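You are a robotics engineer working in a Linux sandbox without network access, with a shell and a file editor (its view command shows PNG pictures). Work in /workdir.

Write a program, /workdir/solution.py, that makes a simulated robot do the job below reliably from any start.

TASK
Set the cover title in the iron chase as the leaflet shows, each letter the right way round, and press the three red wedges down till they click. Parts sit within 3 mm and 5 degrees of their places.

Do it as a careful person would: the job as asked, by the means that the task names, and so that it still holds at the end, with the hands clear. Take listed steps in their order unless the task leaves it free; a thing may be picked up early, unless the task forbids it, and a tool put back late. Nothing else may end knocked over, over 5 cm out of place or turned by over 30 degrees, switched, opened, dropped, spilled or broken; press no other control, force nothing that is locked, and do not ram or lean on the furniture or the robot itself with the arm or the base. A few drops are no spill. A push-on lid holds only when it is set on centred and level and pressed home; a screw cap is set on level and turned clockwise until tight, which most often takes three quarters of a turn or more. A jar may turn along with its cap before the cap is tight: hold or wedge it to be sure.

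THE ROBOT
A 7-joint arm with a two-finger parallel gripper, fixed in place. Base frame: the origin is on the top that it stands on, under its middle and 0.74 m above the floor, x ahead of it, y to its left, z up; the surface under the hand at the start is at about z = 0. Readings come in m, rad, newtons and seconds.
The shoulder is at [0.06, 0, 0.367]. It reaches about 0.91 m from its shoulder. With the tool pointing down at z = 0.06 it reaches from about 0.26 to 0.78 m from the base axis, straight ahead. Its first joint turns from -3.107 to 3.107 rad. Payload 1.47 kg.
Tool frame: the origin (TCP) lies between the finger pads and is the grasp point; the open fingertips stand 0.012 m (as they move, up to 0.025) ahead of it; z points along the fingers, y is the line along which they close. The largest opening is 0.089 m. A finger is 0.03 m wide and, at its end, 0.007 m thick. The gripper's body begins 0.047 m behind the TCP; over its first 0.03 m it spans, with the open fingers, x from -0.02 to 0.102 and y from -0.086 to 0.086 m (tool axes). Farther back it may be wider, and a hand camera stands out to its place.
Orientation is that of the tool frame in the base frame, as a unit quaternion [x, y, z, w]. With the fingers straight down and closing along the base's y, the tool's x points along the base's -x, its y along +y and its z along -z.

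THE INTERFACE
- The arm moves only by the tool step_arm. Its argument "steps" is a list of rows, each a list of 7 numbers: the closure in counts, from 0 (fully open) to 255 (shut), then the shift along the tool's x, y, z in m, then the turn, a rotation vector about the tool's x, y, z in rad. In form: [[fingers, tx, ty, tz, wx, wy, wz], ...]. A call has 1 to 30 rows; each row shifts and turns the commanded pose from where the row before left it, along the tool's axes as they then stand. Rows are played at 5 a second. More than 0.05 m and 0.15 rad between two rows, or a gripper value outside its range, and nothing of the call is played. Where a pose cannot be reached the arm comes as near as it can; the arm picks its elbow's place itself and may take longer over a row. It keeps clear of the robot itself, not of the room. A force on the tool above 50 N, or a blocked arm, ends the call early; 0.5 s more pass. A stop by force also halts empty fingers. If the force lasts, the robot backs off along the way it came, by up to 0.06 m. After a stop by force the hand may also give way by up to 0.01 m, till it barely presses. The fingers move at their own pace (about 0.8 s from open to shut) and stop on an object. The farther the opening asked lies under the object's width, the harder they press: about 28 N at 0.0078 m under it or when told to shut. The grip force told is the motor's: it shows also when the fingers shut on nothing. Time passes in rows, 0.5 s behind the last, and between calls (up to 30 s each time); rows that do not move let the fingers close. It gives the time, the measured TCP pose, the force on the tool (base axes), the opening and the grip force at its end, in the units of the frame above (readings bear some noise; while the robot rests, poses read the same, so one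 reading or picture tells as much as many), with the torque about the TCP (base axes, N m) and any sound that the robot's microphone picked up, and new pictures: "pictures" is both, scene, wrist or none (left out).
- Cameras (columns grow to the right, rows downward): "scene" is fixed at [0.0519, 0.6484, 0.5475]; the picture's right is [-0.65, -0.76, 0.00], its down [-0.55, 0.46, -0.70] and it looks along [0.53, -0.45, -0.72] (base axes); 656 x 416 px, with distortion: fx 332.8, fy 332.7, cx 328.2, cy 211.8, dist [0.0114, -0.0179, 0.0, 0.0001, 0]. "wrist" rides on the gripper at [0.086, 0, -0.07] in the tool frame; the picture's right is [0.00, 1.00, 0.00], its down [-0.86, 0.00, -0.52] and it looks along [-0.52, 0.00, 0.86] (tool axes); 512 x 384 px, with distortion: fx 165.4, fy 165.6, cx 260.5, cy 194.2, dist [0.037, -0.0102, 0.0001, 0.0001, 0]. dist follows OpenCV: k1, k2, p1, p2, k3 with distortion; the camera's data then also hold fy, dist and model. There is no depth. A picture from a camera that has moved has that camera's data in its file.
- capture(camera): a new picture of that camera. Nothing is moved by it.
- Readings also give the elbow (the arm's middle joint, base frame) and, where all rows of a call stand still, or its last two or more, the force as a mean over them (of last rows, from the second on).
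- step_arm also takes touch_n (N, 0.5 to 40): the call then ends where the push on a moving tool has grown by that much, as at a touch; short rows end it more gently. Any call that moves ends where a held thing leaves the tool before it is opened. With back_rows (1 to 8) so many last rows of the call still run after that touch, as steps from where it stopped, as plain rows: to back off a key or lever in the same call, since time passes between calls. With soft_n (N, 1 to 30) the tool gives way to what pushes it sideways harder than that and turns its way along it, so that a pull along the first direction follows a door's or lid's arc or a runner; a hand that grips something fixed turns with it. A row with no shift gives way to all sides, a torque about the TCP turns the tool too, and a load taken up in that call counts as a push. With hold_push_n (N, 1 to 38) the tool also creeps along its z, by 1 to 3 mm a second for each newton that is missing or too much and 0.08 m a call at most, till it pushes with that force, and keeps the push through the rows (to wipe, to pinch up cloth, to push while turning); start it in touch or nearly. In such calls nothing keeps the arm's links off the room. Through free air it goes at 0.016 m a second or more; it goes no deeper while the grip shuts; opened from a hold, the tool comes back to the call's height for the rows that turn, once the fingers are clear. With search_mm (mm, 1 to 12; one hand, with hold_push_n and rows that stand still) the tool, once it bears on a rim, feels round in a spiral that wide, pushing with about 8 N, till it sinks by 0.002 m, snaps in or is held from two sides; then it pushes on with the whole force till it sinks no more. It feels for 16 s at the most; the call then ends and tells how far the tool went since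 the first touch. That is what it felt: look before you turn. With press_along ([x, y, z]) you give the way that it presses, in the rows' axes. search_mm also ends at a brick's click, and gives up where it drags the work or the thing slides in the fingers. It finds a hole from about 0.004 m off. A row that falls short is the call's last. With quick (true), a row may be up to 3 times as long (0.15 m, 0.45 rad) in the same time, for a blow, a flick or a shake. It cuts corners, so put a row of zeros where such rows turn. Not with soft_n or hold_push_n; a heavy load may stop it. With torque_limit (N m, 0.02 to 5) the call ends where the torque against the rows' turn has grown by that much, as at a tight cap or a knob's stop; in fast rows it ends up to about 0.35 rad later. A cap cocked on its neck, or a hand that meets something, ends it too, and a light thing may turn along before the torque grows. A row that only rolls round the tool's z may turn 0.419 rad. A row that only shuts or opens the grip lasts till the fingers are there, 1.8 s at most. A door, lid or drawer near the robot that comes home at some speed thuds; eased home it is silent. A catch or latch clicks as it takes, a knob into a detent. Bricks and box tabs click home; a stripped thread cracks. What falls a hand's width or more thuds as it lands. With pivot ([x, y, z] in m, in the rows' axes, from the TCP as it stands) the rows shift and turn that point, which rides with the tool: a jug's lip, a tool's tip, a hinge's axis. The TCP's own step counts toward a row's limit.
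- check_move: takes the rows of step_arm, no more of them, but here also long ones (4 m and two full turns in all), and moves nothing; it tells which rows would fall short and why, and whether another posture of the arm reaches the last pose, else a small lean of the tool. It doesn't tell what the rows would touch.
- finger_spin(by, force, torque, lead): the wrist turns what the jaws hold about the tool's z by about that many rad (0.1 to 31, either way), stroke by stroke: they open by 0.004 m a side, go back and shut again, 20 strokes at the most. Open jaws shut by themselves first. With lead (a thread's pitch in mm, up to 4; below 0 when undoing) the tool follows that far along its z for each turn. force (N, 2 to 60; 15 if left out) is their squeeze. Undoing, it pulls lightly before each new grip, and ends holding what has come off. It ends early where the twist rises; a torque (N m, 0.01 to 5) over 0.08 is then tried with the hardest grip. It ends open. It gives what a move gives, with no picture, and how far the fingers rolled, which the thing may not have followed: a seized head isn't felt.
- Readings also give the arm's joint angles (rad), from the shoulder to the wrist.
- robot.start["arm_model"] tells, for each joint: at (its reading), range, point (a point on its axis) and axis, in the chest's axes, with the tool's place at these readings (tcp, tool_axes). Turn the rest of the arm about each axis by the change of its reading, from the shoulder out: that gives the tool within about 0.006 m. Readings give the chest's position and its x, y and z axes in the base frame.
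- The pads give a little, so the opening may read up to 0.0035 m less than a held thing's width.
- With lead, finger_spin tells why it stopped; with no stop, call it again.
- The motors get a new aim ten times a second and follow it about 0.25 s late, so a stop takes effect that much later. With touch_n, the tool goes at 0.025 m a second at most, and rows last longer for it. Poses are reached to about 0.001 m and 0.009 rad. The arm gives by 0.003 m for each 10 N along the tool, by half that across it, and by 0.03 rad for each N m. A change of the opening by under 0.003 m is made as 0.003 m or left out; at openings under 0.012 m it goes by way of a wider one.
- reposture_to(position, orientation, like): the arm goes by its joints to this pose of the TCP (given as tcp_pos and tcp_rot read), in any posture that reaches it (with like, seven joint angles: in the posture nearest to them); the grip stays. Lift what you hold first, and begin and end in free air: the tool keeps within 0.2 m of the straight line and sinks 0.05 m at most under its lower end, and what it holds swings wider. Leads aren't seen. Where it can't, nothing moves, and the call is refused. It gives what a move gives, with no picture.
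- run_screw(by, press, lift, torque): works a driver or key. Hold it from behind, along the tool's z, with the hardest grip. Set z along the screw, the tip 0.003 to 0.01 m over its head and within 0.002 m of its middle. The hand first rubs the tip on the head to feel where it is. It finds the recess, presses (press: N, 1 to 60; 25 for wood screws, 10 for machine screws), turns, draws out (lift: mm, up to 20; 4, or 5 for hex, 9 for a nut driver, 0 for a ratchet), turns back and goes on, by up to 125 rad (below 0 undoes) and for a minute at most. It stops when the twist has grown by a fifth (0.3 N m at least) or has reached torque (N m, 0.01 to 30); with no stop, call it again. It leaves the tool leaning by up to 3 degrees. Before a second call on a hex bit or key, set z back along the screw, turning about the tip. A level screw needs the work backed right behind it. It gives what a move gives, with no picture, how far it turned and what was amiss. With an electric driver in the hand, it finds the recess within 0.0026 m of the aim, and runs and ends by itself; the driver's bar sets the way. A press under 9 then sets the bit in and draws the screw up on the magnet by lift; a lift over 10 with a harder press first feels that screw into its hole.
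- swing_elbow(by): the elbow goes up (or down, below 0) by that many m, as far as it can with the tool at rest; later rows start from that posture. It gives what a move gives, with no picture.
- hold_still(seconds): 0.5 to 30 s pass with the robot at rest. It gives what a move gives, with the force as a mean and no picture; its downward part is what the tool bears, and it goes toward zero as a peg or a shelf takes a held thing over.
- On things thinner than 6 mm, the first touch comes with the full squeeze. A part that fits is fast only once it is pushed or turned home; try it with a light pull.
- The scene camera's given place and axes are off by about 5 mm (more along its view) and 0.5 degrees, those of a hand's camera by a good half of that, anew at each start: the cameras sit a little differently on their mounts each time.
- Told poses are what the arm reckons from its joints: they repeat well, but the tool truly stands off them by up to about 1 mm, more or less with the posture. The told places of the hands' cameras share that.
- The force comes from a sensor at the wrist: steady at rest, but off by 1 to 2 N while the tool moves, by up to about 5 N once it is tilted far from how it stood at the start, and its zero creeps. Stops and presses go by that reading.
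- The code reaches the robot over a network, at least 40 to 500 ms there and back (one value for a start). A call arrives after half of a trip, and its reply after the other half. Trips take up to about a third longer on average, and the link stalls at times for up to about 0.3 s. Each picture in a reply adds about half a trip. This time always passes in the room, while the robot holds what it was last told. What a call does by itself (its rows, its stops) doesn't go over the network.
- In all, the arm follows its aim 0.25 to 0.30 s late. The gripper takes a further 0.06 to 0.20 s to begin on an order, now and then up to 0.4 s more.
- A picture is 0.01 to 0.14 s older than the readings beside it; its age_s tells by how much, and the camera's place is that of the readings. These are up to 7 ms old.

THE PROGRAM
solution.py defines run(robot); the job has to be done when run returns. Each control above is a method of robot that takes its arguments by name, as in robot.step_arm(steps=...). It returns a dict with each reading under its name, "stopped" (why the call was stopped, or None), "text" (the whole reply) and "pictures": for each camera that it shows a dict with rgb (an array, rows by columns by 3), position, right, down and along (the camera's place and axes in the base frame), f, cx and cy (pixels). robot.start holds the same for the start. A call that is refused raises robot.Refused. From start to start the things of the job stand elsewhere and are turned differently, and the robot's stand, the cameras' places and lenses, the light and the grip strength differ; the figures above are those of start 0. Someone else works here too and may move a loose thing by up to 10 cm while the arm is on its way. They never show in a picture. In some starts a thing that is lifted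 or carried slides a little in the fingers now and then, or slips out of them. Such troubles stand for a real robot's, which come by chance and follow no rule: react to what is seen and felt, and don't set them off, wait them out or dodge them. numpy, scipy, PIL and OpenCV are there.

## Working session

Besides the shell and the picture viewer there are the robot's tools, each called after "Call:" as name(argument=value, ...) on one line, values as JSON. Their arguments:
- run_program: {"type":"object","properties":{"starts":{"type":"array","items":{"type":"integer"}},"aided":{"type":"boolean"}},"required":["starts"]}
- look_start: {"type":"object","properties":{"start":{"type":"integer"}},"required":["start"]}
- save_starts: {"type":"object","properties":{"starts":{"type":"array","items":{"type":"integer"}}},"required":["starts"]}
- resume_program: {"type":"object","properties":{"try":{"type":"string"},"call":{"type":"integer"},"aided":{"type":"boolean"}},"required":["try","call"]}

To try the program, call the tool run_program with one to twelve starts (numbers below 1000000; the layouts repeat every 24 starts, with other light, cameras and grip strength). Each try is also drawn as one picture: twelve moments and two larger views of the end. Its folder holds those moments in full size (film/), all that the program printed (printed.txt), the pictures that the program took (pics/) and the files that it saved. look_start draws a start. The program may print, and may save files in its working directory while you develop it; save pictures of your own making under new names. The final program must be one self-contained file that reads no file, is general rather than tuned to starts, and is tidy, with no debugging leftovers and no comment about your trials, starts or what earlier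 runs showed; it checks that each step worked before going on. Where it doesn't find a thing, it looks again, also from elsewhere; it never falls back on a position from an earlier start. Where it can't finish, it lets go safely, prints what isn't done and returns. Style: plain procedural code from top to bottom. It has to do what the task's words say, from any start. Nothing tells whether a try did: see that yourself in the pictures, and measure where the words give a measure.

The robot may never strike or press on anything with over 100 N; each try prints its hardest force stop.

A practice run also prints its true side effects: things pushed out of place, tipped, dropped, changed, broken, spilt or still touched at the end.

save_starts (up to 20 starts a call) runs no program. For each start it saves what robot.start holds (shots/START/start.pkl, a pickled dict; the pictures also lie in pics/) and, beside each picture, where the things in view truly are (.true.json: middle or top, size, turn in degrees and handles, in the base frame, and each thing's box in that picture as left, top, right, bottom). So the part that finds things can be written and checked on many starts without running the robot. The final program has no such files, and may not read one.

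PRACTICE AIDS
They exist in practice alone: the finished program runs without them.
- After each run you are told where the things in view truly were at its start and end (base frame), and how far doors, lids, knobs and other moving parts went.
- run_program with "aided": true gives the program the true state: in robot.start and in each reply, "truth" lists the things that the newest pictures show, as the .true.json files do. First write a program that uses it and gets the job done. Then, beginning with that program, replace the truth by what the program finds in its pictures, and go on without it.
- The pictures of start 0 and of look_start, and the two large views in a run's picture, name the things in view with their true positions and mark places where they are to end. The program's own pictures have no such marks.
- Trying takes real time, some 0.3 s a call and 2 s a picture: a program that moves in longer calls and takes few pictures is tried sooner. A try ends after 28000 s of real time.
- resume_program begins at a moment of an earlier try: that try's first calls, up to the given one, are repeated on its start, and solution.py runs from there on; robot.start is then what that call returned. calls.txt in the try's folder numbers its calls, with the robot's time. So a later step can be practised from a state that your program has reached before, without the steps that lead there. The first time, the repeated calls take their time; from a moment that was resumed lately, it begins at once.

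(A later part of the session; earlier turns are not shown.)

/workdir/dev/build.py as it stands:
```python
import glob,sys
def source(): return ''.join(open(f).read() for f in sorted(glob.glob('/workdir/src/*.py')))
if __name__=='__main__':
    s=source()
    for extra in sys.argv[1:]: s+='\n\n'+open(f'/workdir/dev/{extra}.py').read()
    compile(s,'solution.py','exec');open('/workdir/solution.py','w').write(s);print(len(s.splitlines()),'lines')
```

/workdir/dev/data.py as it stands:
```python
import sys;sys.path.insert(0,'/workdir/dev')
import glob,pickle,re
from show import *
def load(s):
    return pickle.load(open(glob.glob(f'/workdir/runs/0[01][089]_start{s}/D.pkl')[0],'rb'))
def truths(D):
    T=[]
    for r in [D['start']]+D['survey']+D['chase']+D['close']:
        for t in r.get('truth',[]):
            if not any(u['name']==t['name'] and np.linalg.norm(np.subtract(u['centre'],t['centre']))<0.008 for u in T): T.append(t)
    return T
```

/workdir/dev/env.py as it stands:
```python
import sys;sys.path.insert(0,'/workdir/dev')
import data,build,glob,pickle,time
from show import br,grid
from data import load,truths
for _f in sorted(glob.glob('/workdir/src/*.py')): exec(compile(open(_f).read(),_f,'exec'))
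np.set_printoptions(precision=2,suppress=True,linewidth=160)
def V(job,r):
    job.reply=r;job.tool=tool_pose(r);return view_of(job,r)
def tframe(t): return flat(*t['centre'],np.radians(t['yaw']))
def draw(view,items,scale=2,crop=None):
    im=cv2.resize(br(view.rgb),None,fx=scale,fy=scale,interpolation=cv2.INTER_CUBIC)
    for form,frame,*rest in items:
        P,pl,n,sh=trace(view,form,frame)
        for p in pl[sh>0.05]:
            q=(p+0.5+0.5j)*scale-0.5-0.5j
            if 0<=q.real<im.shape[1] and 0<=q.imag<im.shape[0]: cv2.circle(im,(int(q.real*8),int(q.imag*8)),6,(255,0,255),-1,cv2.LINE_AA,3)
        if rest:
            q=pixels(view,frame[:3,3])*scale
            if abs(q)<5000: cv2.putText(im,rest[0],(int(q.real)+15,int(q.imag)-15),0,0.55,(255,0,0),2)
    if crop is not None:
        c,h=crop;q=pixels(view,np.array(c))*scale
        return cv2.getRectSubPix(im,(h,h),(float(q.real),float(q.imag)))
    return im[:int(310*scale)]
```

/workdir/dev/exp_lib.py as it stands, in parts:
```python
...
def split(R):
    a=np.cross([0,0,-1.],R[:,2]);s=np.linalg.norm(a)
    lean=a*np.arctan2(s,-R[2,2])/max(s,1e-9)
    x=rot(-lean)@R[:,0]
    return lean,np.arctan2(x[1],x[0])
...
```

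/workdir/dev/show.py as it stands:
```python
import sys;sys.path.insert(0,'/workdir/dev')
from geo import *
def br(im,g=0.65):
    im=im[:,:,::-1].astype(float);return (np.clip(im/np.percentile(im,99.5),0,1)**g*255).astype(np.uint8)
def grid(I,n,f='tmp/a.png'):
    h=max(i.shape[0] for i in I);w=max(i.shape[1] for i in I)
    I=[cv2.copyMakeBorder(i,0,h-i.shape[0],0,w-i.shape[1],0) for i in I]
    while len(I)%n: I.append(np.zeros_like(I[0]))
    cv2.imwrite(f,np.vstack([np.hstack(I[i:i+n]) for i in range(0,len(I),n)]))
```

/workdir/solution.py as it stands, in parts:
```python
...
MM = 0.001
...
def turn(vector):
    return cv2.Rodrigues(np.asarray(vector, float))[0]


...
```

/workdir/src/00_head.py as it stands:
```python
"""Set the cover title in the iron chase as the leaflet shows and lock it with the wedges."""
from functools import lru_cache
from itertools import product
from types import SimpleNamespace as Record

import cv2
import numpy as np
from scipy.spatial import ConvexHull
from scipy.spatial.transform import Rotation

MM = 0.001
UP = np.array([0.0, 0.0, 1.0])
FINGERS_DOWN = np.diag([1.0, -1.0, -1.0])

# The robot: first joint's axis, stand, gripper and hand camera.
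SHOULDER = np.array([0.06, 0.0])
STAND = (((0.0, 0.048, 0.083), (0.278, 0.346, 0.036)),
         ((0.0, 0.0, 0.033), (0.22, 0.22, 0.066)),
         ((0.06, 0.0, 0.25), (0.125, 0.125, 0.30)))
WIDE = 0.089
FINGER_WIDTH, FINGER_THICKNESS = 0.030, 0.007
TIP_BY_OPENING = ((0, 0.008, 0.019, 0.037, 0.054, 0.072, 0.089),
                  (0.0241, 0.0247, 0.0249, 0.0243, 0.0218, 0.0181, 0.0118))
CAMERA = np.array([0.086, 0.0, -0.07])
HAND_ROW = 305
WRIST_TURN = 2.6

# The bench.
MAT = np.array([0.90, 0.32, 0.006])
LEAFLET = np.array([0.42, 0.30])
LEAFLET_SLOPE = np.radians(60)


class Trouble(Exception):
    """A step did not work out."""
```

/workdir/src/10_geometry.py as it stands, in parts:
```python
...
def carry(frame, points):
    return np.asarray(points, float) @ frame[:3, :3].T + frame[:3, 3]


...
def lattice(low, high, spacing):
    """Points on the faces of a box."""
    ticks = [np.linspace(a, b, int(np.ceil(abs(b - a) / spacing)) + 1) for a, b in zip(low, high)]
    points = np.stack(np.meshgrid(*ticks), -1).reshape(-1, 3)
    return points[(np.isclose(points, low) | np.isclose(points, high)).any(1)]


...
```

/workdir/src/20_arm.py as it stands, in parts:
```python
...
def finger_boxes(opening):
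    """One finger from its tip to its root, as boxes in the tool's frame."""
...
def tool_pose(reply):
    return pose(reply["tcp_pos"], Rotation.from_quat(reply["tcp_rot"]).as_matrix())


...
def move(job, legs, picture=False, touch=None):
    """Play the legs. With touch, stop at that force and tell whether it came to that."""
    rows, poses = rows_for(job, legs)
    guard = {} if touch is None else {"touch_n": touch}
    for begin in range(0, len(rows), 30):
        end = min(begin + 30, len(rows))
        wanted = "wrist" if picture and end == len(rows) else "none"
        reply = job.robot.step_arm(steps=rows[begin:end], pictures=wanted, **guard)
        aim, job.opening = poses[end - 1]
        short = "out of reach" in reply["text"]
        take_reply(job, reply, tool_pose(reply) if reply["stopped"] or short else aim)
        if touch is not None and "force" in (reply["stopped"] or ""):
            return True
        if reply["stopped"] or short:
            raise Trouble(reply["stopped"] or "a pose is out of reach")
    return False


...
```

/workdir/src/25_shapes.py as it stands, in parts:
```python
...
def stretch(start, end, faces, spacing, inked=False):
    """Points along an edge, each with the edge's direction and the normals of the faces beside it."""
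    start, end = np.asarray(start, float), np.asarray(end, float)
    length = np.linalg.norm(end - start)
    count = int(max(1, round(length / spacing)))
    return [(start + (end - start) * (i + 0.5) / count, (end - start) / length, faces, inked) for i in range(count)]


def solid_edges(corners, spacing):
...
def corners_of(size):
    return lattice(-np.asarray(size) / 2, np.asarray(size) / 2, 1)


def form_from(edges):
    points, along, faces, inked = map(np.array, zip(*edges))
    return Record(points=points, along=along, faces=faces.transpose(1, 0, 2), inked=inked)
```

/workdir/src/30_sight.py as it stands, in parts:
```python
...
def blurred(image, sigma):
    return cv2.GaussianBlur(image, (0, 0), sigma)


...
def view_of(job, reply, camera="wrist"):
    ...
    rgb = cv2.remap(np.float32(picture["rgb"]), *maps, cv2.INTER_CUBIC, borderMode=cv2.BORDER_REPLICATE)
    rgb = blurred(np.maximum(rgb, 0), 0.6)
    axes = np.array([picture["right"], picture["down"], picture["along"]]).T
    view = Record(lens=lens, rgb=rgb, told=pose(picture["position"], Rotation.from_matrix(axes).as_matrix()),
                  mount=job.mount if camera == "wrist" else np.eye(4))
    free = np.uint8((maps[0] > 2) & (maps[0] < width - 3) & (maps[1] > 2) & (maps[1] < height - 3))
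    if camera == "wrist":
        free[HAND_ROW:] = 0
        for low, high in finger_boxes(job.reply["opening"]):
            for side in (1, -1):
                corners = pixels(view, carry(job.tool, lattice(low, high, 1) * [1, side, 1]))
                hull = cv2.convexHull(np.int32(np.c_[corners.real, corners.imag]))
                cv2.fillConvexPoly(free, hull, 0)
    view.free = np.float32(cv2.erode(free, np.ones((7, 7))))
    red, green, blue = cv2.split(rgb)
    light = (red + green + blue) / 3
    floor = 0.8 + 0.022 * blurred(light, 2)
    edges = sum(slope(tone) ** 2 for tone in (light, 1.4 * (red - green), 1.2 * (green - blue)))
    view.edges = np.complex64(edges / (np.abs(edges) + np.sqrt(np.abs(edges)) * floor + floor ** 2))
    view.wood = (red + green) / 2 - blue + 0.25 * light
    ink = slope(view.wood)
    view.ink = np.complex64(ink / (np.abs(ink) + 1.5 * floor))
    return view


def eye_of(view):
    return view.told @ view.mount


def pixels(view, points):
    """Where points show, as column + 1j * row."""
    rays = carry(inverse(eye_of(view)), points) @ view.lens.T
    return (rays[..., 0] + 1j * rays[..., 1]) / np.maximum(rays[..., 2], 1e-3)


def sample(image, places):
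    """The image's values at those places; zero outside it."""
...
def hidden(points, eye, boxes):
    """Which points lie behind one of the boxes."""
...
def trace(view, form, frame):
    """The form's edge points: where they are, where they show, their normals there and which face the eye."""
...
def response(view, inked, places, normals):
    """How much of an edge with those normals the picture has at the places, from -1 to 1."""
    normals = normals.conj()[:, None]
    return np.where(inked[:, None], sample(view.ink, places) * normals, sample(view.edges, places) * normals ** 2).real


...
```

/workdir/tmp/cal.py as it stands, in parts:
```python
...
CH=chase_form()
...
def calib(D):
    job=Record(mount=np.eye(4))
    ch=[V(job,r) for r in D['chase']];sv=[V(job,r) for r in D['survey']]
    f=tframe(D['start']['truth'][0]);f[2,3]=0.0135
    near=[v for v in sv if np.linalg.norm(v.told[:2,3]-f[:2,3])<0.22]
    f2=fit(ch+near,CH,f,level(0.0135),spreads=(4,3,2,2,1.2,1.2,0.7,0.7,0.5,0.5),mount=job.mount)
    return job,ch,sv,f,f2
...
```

View /workdir/tmp/a.png

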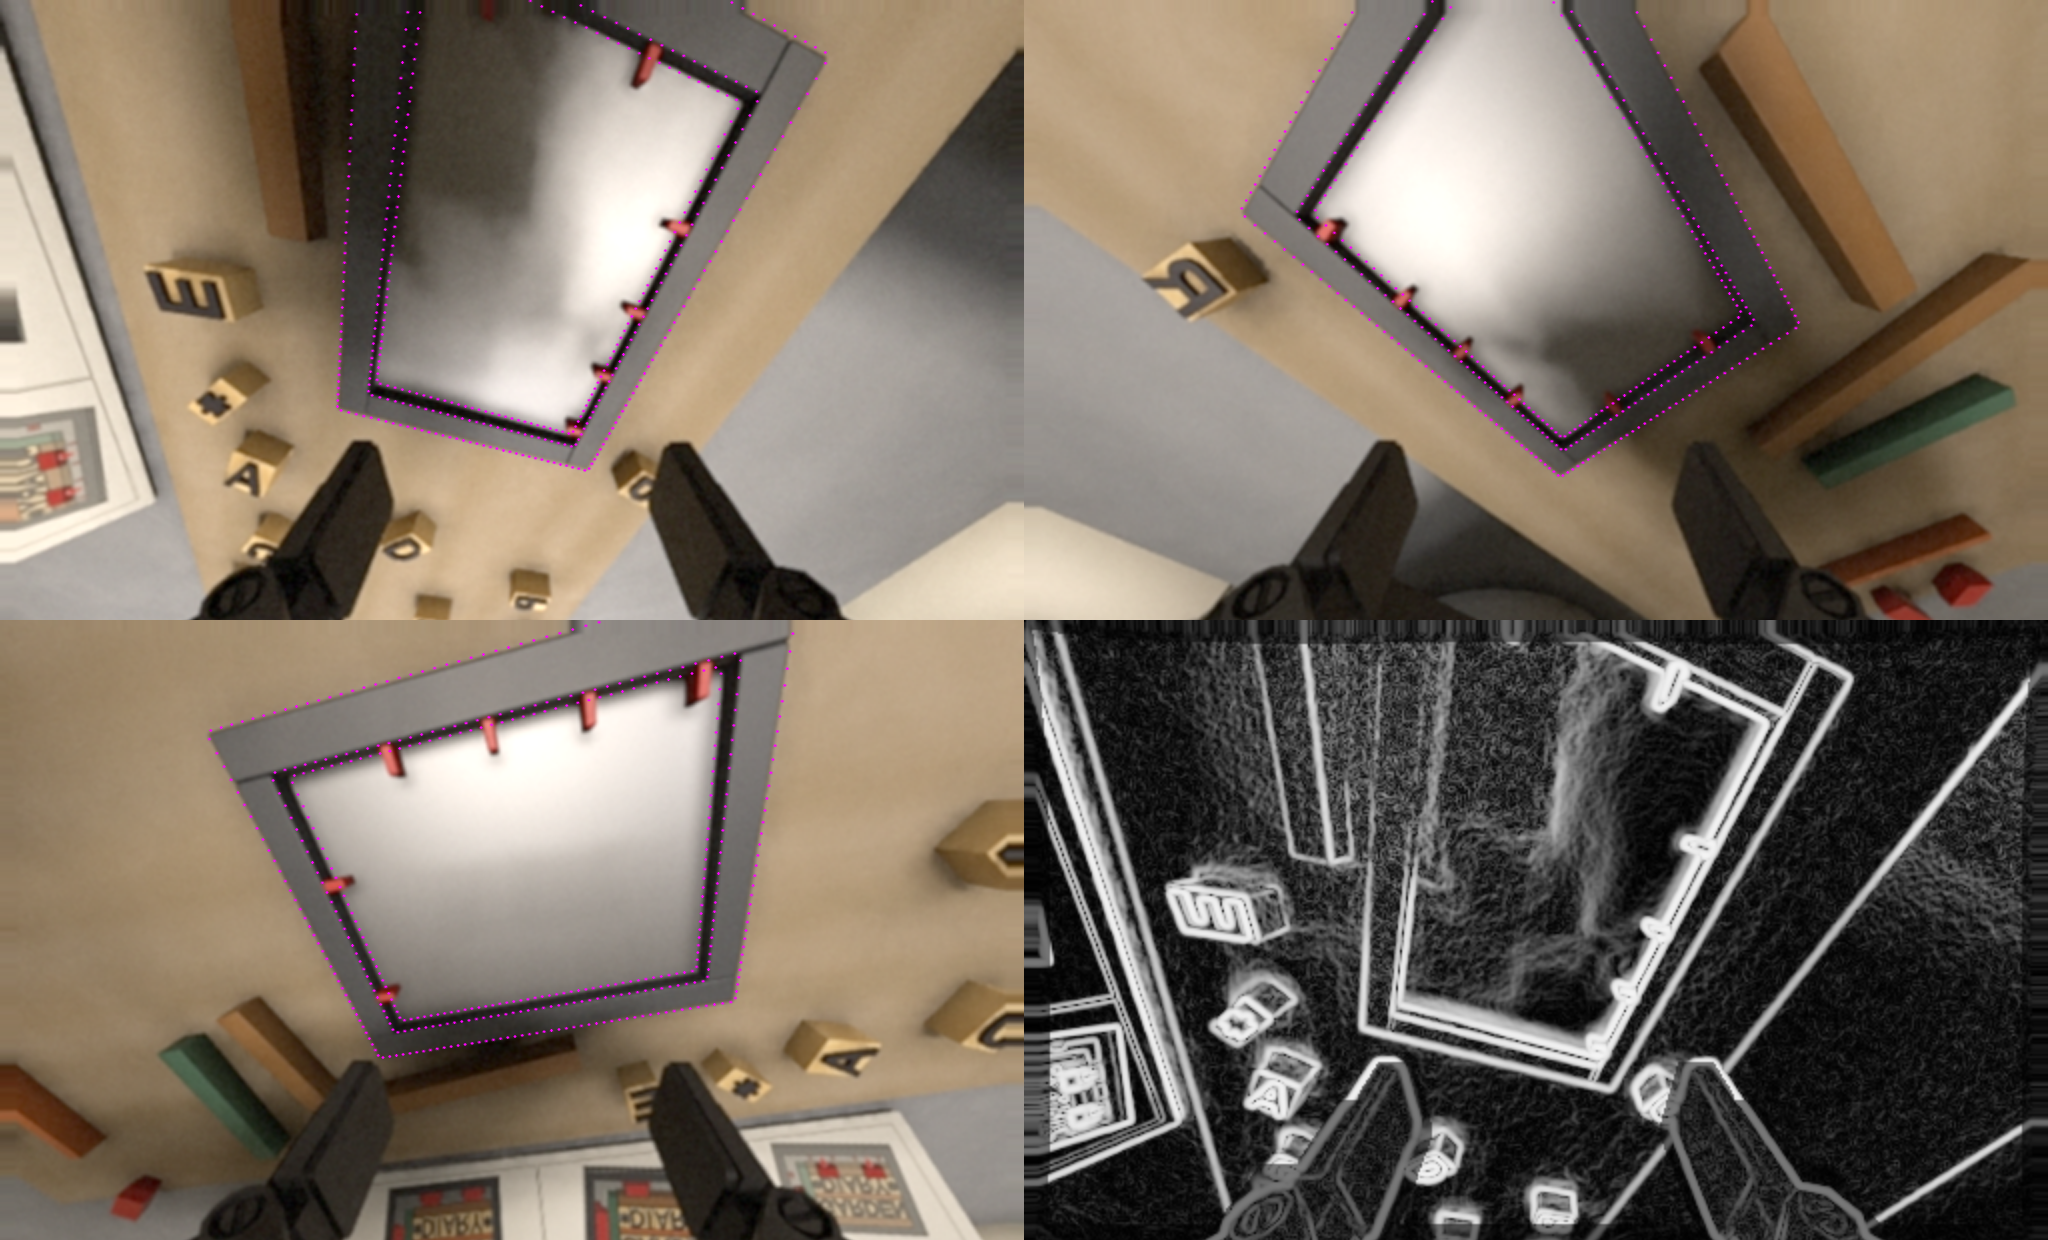

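```bash
cd /workdir && cat > tmp/cal2.py <<'E'
import sys;sys.path.insert(0,'dev');sys.path.insert(0,'tmp')
from cal import *
import cal
res={};I=[]
for s in range(24,48):
    D=load(s);job,ch,sv,f,f2=calib(D)
    for v in ch:
        P,pl,n,sh=trace(v,CH,f2);k=np.linspace(-2,2,41)
        sh=sh*sample(v.free,pl)*~hidden(P,eye_of(v)[:3,3],[])
        R=np.maximum(response(v,CH.inked,pl[:,None]+n[:,None]*k,n),0)**6
        off=(R@k)/(R.sum(1)+1e-9)
        p=CH.points;ax=np.abs(CH.along[:,0])>0.5
        out=np.where(ax[:,None],np.sign(p[:,1:2])*[0,1,0],np.sign(p[:,0:1])*[1,0,0])@f2[:3,:3].T
        g=((pixels(v,P+MM*out)-pl)*n.conj()).real
        d=np.where(ax,np.abs(p[:,1]),np.abs(p[:,0]))
        for i in np.where((sh>0.6)&(R.max(1)>0.1)&(np.abs(CH.along[:,2])<0.5))[0]: res.setdefault((round(d[i]*1e3,1),round(p[i,2]*1e3,1)),[]).append(off[i]/g[i])
    r=D['chase'][0];v=V(job,r)
    if len(I)<12:
        F=form_from(sum([solid_edges(lattice(lo,hi,1)*[1,sd,1],0.002) for lo,hi in finger_boxes(0.0888)[:2] for sd in (1,-1)],[]))
        I.append(draw(v,[(F,job.tool)],3)[630:900,480:1100])
for k,v in sorted(res.items()): print(k,len(v),np.median(v).round(2))
grid(I,3)
E
python tmp/cal2.py
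```

```text
(np.float64(58.5), np.float64(-4.5)) 4422 0.58
(np.float64(58.5), np.float64(7.5)) 4976 0.28
(np.float64(73.5), np.float64(7.5)) 5421 -0.24
(np.float64(82.0), np.float64(-4.5)) 3226 0.49
(np.float64(82.0), np.float64(7.5)) 3387 -0.03
(np.float64(97.0), np.float64(7.5)) 3907 -0.47
```

View /workdir/tmp/a.png

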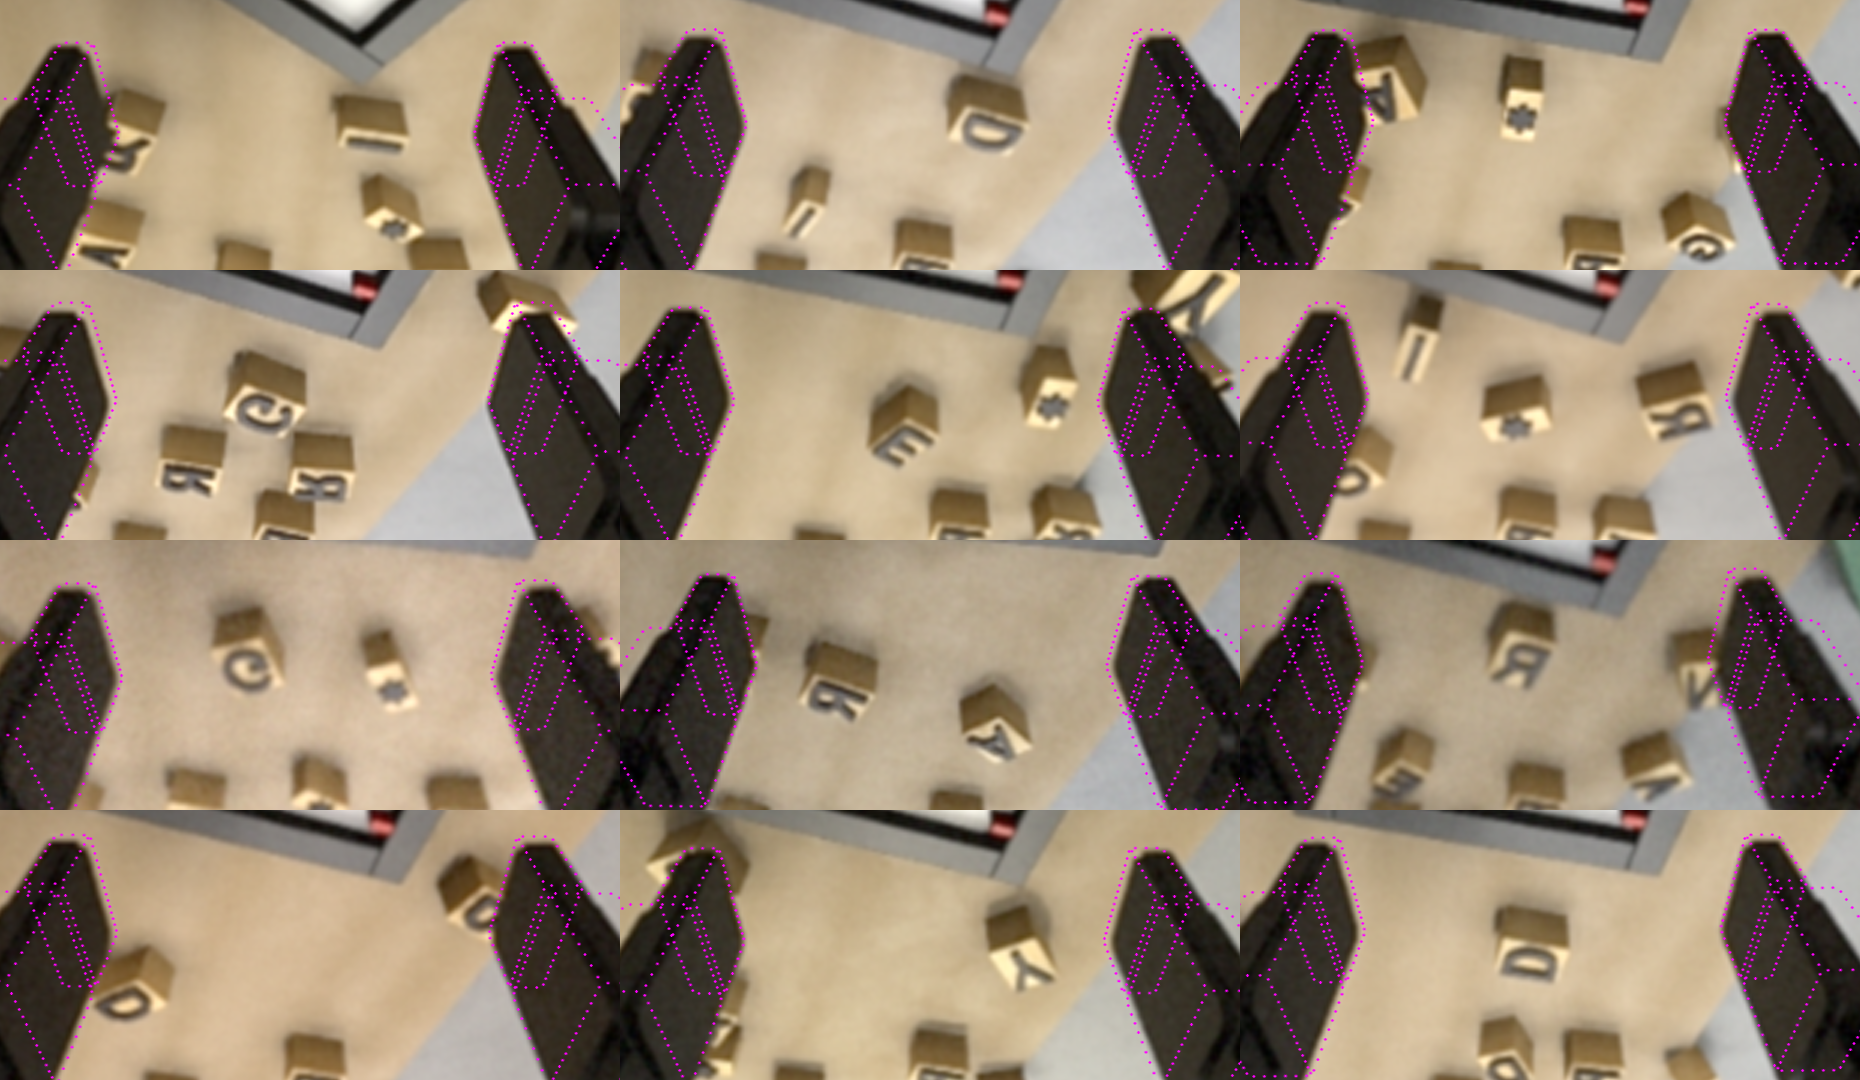

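```bash
cd /workdir && python - <<'E'
s=open('src/30_sight.py').read()
s=s.replace("floor = 0.8 + 0.022 * blurred(light, 2)","floor = 0.7 + 0.02 * blurred(cv2.dilate(light, np.ones((7, 7))), 2)")
s=s.replace("finger_boxes(job.reply[\"opening\"])","finger_boxes(reply[\"opening\"])").replace("carry(job.tool, lattice","carry(tool_pose(reply), lattice")
open('src/30_sight.py','w').write(s)
E
python tmp/cal2.py; cat > tmp/m.py <<'E'
import sys;sys.path.insert(0,'dev');sys.path.insert(0,'tmp')
from cal import *
M=[];out={}
for s in range(24,48):
    D=load(s);job,ch,sv,f,f2=calib(D);R=ch[0].told[:3,:3];R=tool_pose(D['chase'][0])[:3,:3].T@R
    M.append(R@job.mount[:3,3]*1e3);out[s]=(job.mount,f2)
print(np.mean(M,0),np.std(M,0));pickle.dump(out,open('tmp/mounts.pkl','wb'))
E
python tmp/m.py
```

```text
(np.float64(58.5), np.float64(-4.5)) 4355 0.54
(np.float64(58.5), np.float64(7.5)) 4926 0.36
(np.float64(73.5), np.float64(7.5)) 5434 -0.24
(np.float64(82.0), np.float64(-4.5)) 3189 0.43
(np.float64(82.0), np.float64(7.5)) 3377 0.03
(np.float64(97.0), np.float64(7.5)) 3916 -0.47
[-0.93  0.68 -1.23] [2.22 1.85 2.85]
```

View /workdir/tmp/a.png

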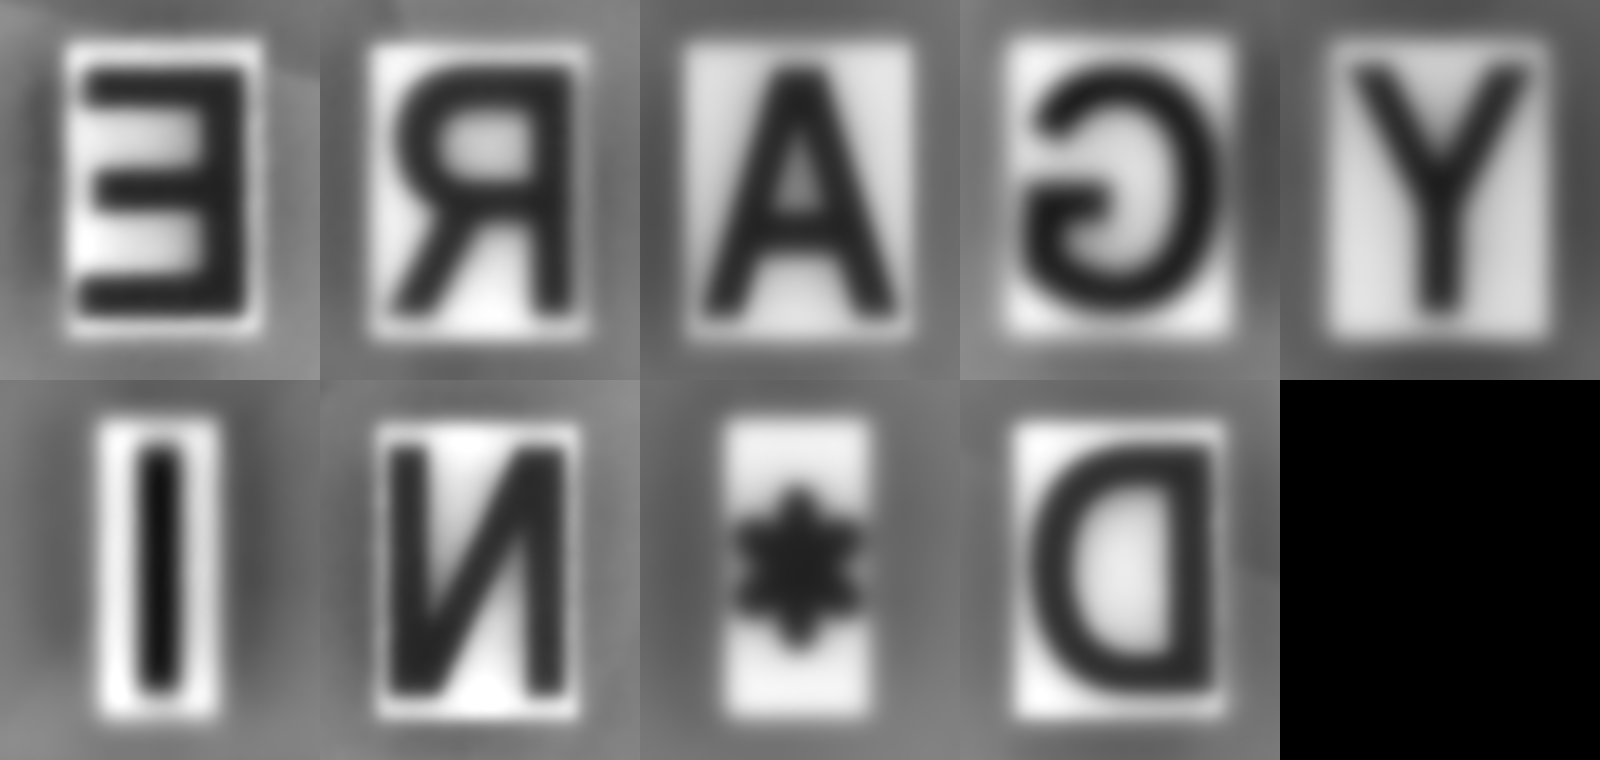

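```bash
cd /workdir && python - <<'E'
import sys;sys.path.insert(0,'dev')
from data import *
sz={}
for f in ('runs/005_start8/L.pkl','runs/007_start8/L.pkl'):
    for r in pickle.load(open(f,'rb')):
        for t in r.get('truth',[]):
            if 'letter' not in t['name']: sz[t['name']]=t
for t in sz.values(): print(t)
for s in range(24,48):
    D=load(s)
    for r in D['survey']+D['chase']+D['close']:
        print(len(r.get('truth',[])),end=' ') if s==24 else None
E
grep -rh "wedge" shots/*/pics/*.true.json | head -5; python - <<'E'
import json,glob
seen={}
for f in sorted(glob.glob('/workdir/shots/*/pics/*.true.json')):
    J=json.load(open(f));J=J if isinstance(J,list) else J.get('things',J)
    for t in J:
        if isinstance(t,dict) and 'block' not in t['name'] and 'chase' not in t['name'] and 'long bar' not in t['name']: seen.setdefault((t['name'],tuple(t.get('size',())),t.get('tilt'),tuple(t.get('foot_top_z',()))),[]).append(f.split('/')[3])
for k,v in seen.items(): print(k,sorted(set(v)))
E
```

```text
{'name': 'iron chase', 'centre': [0.3, 0.29, 0.014], 'size': [0.194, 0.147, 0.015], 'yaw': -90.0, 'tilt': 0, 'foot_top_z': [0.006, 0.021]}
{'name': 'flower block', 'centre': [0.358, 0.148, 0.018], 'size': [0.014, 0.03, 0.023], 'yaw': 108.0, 'tilt': 0, 'foot_top_z': [0.006, 0.029]}
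{'name': 'long bar', 'centre': [0.3, 0.061, 0.015], 'size': [0.129, 0.015, 0.018], 'yaw': 101.0, 'tilt': 0, 'foot_top_z': [0.006, 0.024]}
16 16 16 16 16 16 16 16 16 16 16 16 16 16 16 16 16 16 16 
```

```bash
cd /workdir && grep -rhoE "(thin strip|side bar|short wedge|long wedge)[^;]{0,160}" runs/00[2-7]*/*.txt 2>/dev/null | sort | uniq | head; ls runs/007_start8; python - <<'E'
import sys;sys.path.insert(0,'dev')
from data import *
import json
print(open('shots/3/pics/000_wrist.true.json').read()[:300])
I=[]
for s in range(24,48):
    D=load(s)
    for r in D['survey']+D['chase']+D['close']:
        rgb=r['pictures']['wrist']['rgb'];L=np.log(cv2.GaussianBlur(rgb.astype(np.float32),(0,0),1)+8)
        m=np.uint8((L[...,0]-L[...,1]>0.7)&(L[...,1]-L[...,2]<0.35));m[300:]=0
        n,lab,st,c=cv2.connectedComponentsWithStats(m)
        for i in range(1,n):
            x,y,w,h,a=st[i]
            if a>500 and y>3 and x>3 and x+w<508 and rgb[lab==i][:,0].mean()>60: I.append((a,s,cv2.resize(br(cv2.getRectSubPix(rgb,(90,90),tuple(c[i]))),None,fx=2.7,fy=2.7,interpolation=cv2.INTER_CUBIC)))
I.sort(key=lambda t:-t[0]);print(len(I))
for a,s,im in I: cv2.putText(im,str(s),(3,15),0,0.5,(255,0,0),1)
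grid([i[2] for i in I[:40]],8)
E
```

```text
L.pkl
calls.txt
film
film.png
log.txt
pics
printed.txt
solution.py
{"time_s": 0.0, "things": [{"name": "iron chase", "centre": [0.286, 0.302, 0.014], "size": [0.194, 0.147, 0.015], "yaw": -89.0, "tilt": 0, "foot_top_z": [0.006, 0.021], "box": [131, 49, 271, 157]}, {"name": "letter n block", "centre": [0.347, 0.469, 0.018], "size": [0.02, 0.03, 0.023], "yaw": 98.0, 
99
```

View /workdir/tmp/a.png

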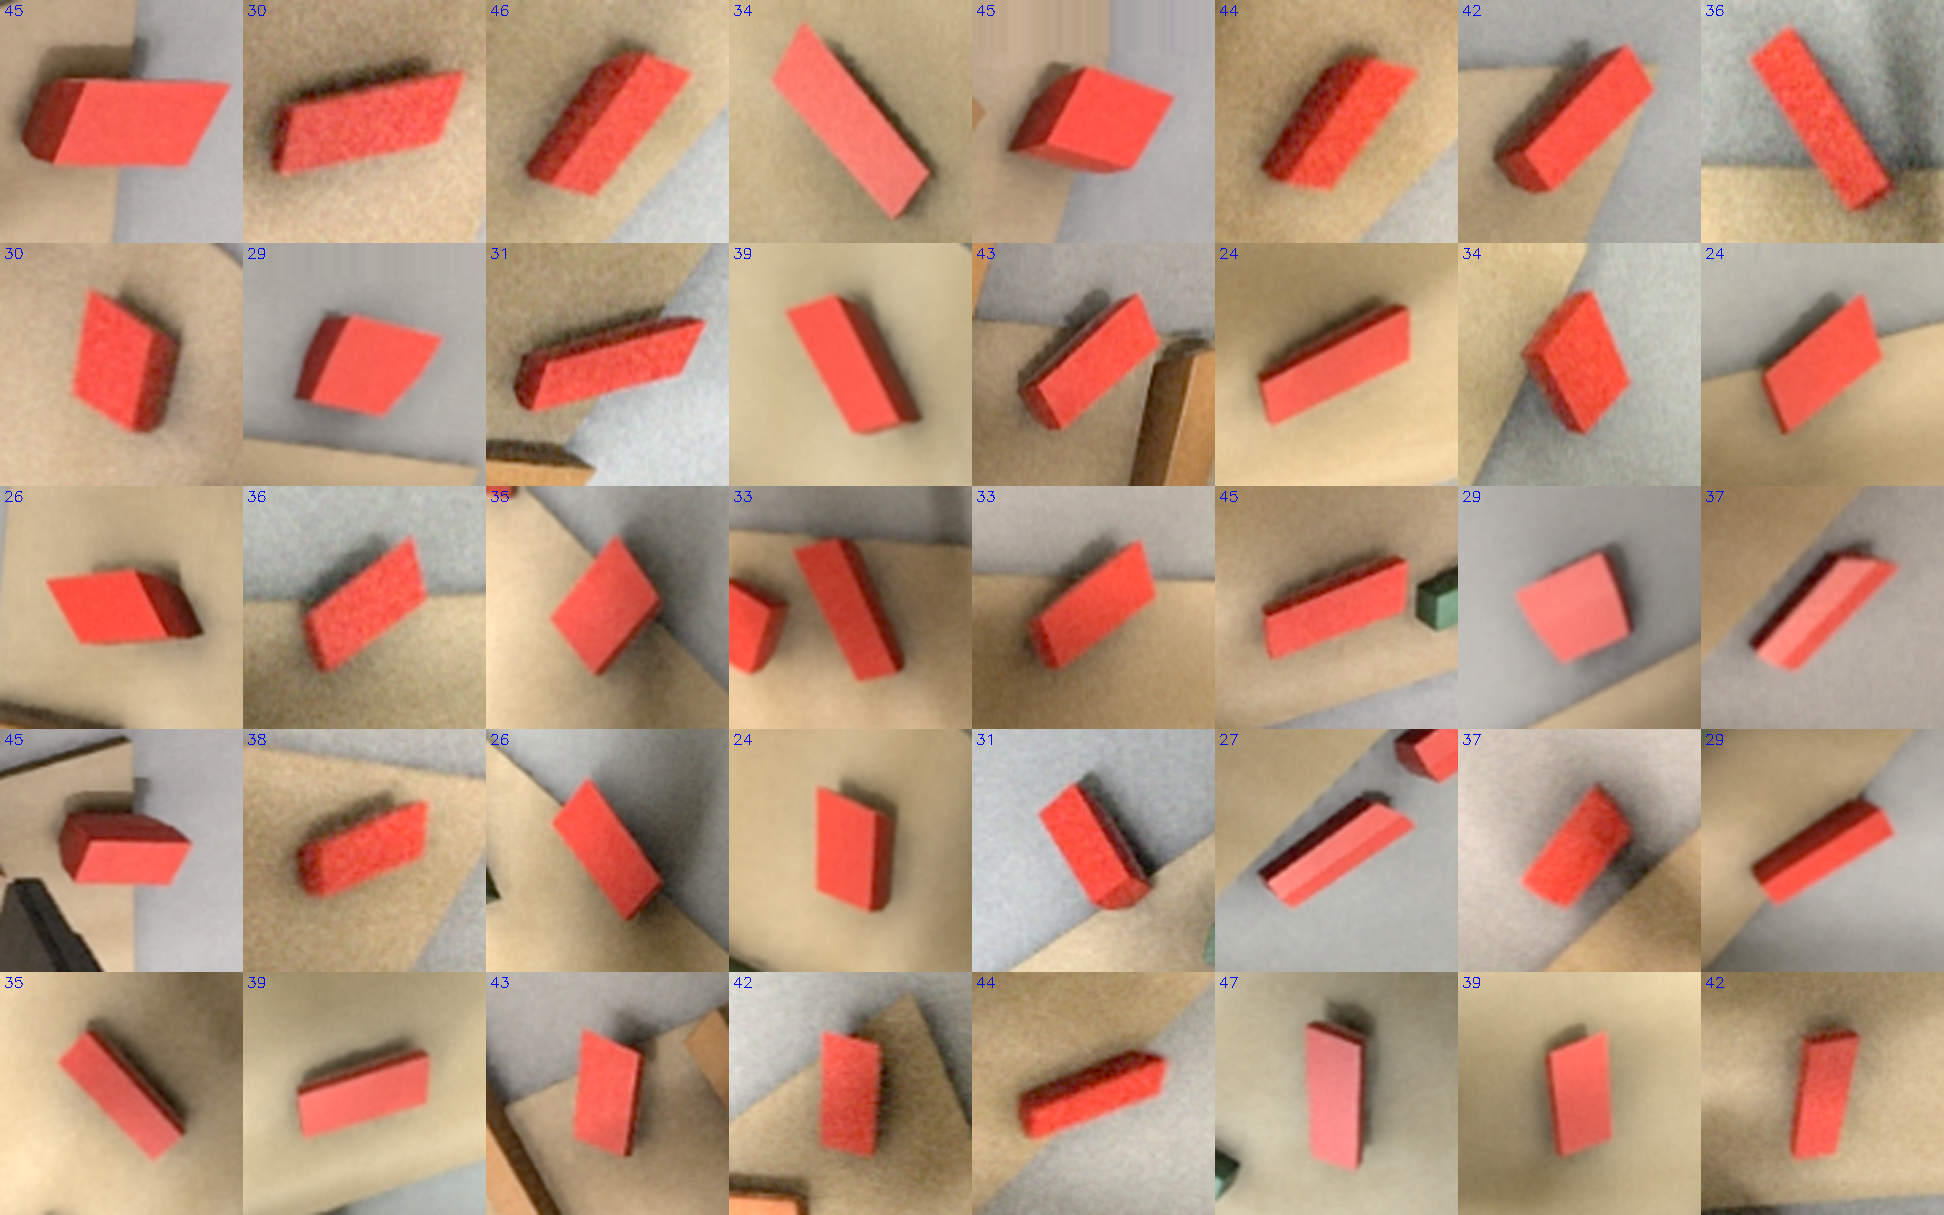

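```bash
cd /workdir
python - <<'E'
s=open('src/00_head.py').read()
s=s.replace('''

class Trouble''','''
# The chase: its outside, the bed between its walls, and the ribs that guide the wedges.
CHASE = np.array([0.194, 0.147, 0.015])
BED = np.array([0.1637, 0.1171, 0.012])
RIBS = ((-0.069, -0.0545), (-0.035, -0.0545), (0.003, -0.0545), (0.037, -0.0545), (0.078, -0.016), (0.078, 0.036))

# The parts, in mm. A letter block has its width and the outline of its mirrored face.
BARS = {"long bar": (128.6, 15, 18), "thin strip": (128.6, 8, 18), "side bar": (98, 16, 18)}
WEDGES = {"short wedge": (30, 18.6, 20), "long wedge": (48, 18.6, 20)}
WEDGE_SHOULDER, WEDGE_TAPER = 0.010, (0.002, 0.003)
BLOCK_LENGTH, BLOCK_HEIGHT, RELIEF = 30, 23, 0.0025
LETTERS = {
    "A": (23, "10,-12.5 2.4,12.5 -2.4,12.5 -10,-12.5 -5.6,-12.5 -3.6,-6.4 3.6,-6.4 5.6,-12.5|-2.4,-2.3 0,6 2.4,-2.3"),
    "B": (21, "9,-12.5 9,12.5 -2,12.5 -6,11 -8,6.5 -7,3 -4.5,0.6 -8,-2 -9,-6 -7,-10.7 -2,-12.5"
              "|5,2.2 -2,2.2 -4,5.3 -2,8.4 5,8.4|5,-8.4 -2.6,-8.4 -4.8,-5 -2.6,-1.9 5,-1.9"),
    "C": (22, "-9.4,-6 -6.5,-10.6 -3.3,-12.3 0,-12.8 4.3,-11.7 7.8,-8.3 9.7,-3.3 9.7,3.3 7.8,8.3 4.3,11.7 0,12.8 "
              "-3.3,12.3 -6.5,10.6 -9.2,6.5 -5.3,4.8 -2.8,7.7 0,8.7 3,7.5 5,4 5.6,0 5,-4 3,-7.5 0,-8.7 -2.8,-7.7 -5.5,-4.4"),
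    "D": (21, "9.2,-12.5 9.2,12.5 0.5,12.5 -3.6,11.6 -6.9,8.6 -8.8,3.4 -8.8,-3.4 -6.9,-8.6 -3.6,-11.6 0.5,-12.5"
              "|5,-8.4 1,-8.4 -2.2,-7 -4.1,-3.8 -4.6,0 -4.1,3.8 -2.2,7 1,8.4 5,8.4"),
    "E": (20, "8.5,-12.5 8.5,12.5 -7.8,12.5 -7.8,8.4 4.3,8.4 4.3,2.2 -6.8,2.2 -6.8,-1.9 4.3,-1.9 4.3,-8.4 "
              "-8.3,-8.4 -8.3,-12.5"),
    "G": (22, "-9.6,0.8 -9.6,-8 -4.8,-11.8 0,-12.8 4.3,-11.7 7.8,-8.3 9.7,-3.3 9.7,3.3 7.8,8.3 4.3,11.7 0,12.8 "
              "-3.3,12.3 -6.5,10.6 -8.8,6.8 -5,5 -2.8,7.7 0,8.7 3,7.5 5,4 5.6,0 5,-4 3,-7.5 0,-8.7 -3,-8.1 "
              "-5.6,-6 -5.6,-3.1 -0.8,-3.1 -0.8,0.8"),
    "I": (12, "2.1,-12.5 2.1,12.5 -2.1,12.5 -2.1,-12.5"),
    "N": (20, "-9,-12.5 -4.2,-12.5 4.9,5.5 4.9,-12.5 9,-12.5 9,12.5 4.2,12.5 -4.9,-5.5 -4.9,12.5 -9,12.5"),
    "P": (20, "8.6,-12.5 8.6,12.5 -2,12.5 -5.5,11.5 -7.8,9.2 -8.7,5 -7.8,0.6 -5.5,-2 -2,-3.2 4.4,-3.2 4.4,-12.5"
              "|4.4,0.9 -1.8,0.9 -3.8,2.2 -4.5,4.7 -3.8,7.2 -1.8,8.4 4.4,8.4"),
    "R": (22, "9.4,-12.5 9.4,12.5 -2,12.5 -5.5,11.5 -7.8,9.2 -8.6,5.5 -7.8,2 -4.2,-1.7 -9.3,-12.5 -4.6,-12.5 "
              "0.4,-3.2 5.2,-3.2 5.2,-12.5|5.2,0.9 -1.5,0.9 -3.5,2.2 -4.2,4.8 -3.5,7.2 -1.5,8.4 5.2,8.4"),
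    "Y": (22, "2.1,-12.5 2.1,-2 9.3,12.5 4.6,12.5 0,2.6 -4.6,12.5 -9.3,12.5 -2.1,-2 -2.1,-12.5"),
    "*": (14, "0,8.7 -1.8,7.2 -2.3,4.9 -5.2,5.5 -6.7,4.2 -6.3,2.2 -4.5,0 -6.3,-2.2 -6.7,-4.2 -5.2,-5.5 -2.3,-4.9 "
              "-1.8,-7.2 0,-8.7 1.8,-7.2 2.3,-4.9 5.2,-5.5 6.7,-4.2 6.3,2.2 4.5,0 6.3,2.2 6.7,4.2 5.2,5.5 2.3,4.9 1.8,7.2"),
}
SAME_WHEN_TURNED = "IN*"


class Trouble''').replace("6.7,-4.2 6.3,2.2 4.5,0","6.7,-4.2 6.3,-2.2 4.5,0")
open('src/00_head.py','w').write(s)
E
cat >> src/25_shapes.py <<'E'


def sides_of(polygon):
    return zip(polygon, np.roll(polygon, -1, axis=0))


def size_of(kind):
    if kind in LETTERS:
        return MM * np.array([LETTERS[kind][0], BLOCK_LENGTH, BLOCK_HEIGHT])
    if kind in BARS or kind in WEDGES:
        return MM * np.array({**BARS, **WEDGES}[kind])
    return {"chase": CHASE, "mat": MAT, "leaflet": np.r_[LEAFLET, 0.002]}[kind]


def glyph_of(kind):
    return [MM * np.array([point.split(",") for point in outline.split()], float)
            for outline in LETTERS[kind][1].split("|")]


@lru_cache(None)
def form_of(kind, spacing):
    """The edges that a thing of this kind shows."""
    size = size_of(kind)
    corners, edges = corners_of(size), []
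    top = corners[:, 2] > 0
    if kind in LETTERS:
        corners[top, 2] -= RELIEF
        for start, end in (side for outline in glyph_of(kind) for side in sides_of(outline)):
            outward = np.cross(np.r_[end - start, 0], UP) / np.linalg.norm(end - start)
            for height, wall in ((size[2] / 2, -outward), (size[2] / 2 - RELIEF, outward)):
                edges += stretch((*start, height), (*end, height), (UP, wall), 0.8 * spacing, inked=True)
    elif kind in WEDGES:
        foot = corners[~top] - np.sign(corners[~top]) * (*WEDGE_TAPER, 0)
        corners = np.r_[corners[top], corners[top] - WEDGE_SHOULDER * UP, foot]
    elif kind == "chase":
        for start, end in sides_of(np.array([(-1, -1), (1, -1), (1, 1), (-1, 1)]) * BED[:2] / 2):
            inward = np.r_[-(start + end) / np.linalg.norm(start + end), 0]
            for height, face in ((size[2] / 2, UP), (size[2] / 2 - BED[2], inward)):
                edges += stretch((*start, height), (*end, height), (face, face), spacing)
    elif kind in ("mat", "leaflet"):
        for start, end in sides_of(corners[top][[0, 1, 3, 2]]):
            edges += stretch(start, end, (UP, UP), spacing)
        return form_from(edges)
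    return form_from(edges + solid_edges(corners, spacing))


def likenesses(kind):
    """The turns after which a part looks and fits as before."""
    turns = [np.eye(3)]
    if kind not in LETTERS or kind in SAME_WHEN_TURNED:
        turns.append(np.diag([-1.0, -1.0, 1.0]))
    if kind in BARS:
        turns += [np.diag([1.0, -1.0, -1.0]), np.diag([-1.0, 1.0, -1.0])]
    return turns


def ways_to_lie(kind):
    """The turns that lay an upright part on its other faces."""
    quarter = np.pi / 2
    turns = [(quarter, 0, 0)]
    if kind not in BARS:
        turns += [(0, quarter, 0), (np.pi, 0, 0)]
    if len(likenesses(kind)) == 1:
        turns += [(-quarter, 0, 0), (0, -quarter, 0)]
    return [turn(vector) for vector in turns]


def height_of(kind, axes):
    """How far the middle of a part lies above its lowest corner."""
    return np.abs(axes[..., 2, :]) @ size_of(kind) / 2
E
cat > tmp/g2.py <<'E'
import sys;sys.path.insert(0,'dev')
from env import *
AV=pickle.load(open('tmp/av.pkl','rb'));I=[]
for k in LETTERS:
    nm='flower block' if k=='*' else f'letter {k.lower()} block'
    ref=AV.get(nm,np.zeros((190,160)))
    im=cv2.resize(np.dstack([np.uint8(np.clip(ref*55+128,0,255))]*3),None,fx=1.5,fy=1.5)
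    for o in glyph_of(k)+[np.array([(-1,-1),(1,-1),(1,1),(-1,1)])*size_of(k)[:2]/2]:
        cv2.polylines(im,[np.int32((o*[1,-1]*7500+(119.5,142))*8)],True,(255,0,255),1,cv2.LINE_AA,3)
        print(k,round(cv2.contourArea(np.float32(o*1e3),True)),end='; ')
    I.append(im)
# side faces of symmetric letters
MO=pickle.load(open('tmp/mounts.pkl','rb'));acc={}
u=(np.arange(240)-119.5)/7500;w=-(np.arange(285)-142)/7500;U,W=np.meshgrid(u,w)
for s in range(24,48):
    D=load(s);job=Record(mount=MO[s][0]);vs=[V(job,r) for r in D['survey']+D['chase']+D['close']]
    for t in D['start']['truth']:
        if t['name'] not in('letter n block','flower block','letter i block') or t['tilt']: continue
        f=tframe(t)
        for sg in (1,-1):
            G=carry(f,np.stack([-sg*U,0*U+sg*0.015,W],-1))
            for v in vs:
                d=eye_of(v)[:3,3]-f[:3,3];n=np.linalg.norm(d)
                if sg*d@f[:3,1]/n<0.45 or n>0.25: continue
                pl=pixels(v,G)
                if sample(v.free,pl).min()>0.9: x=sample(v.rgb,pl);acc.setdefault((t['name'],sg),[]).append(x/x.mean())
for k in sorted(acc): I.append(br(np.mean(acc[k],0)));print(k,len(acc[k]))
grid(I,6)
E
python tmp/g2.py
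```

```text
A 254; A -20; A 690; B 398; B -50; B -57; B 630; C 206; C 660; D 406; D -139; D 630; E 252; E 600; G 247; G 660; I 105; I 360; N 286; N 600; P 286; P -61; P 600; R 340; R -64; R 660; Y 164; Y 660; * 146; * 420; ('flower block', -1) 19
('flower block', 1) 13
('letter i block', -1) 6
('letter i block', 1) 9
('letter n block', -1) 9
('letter n block', 1) 11
```

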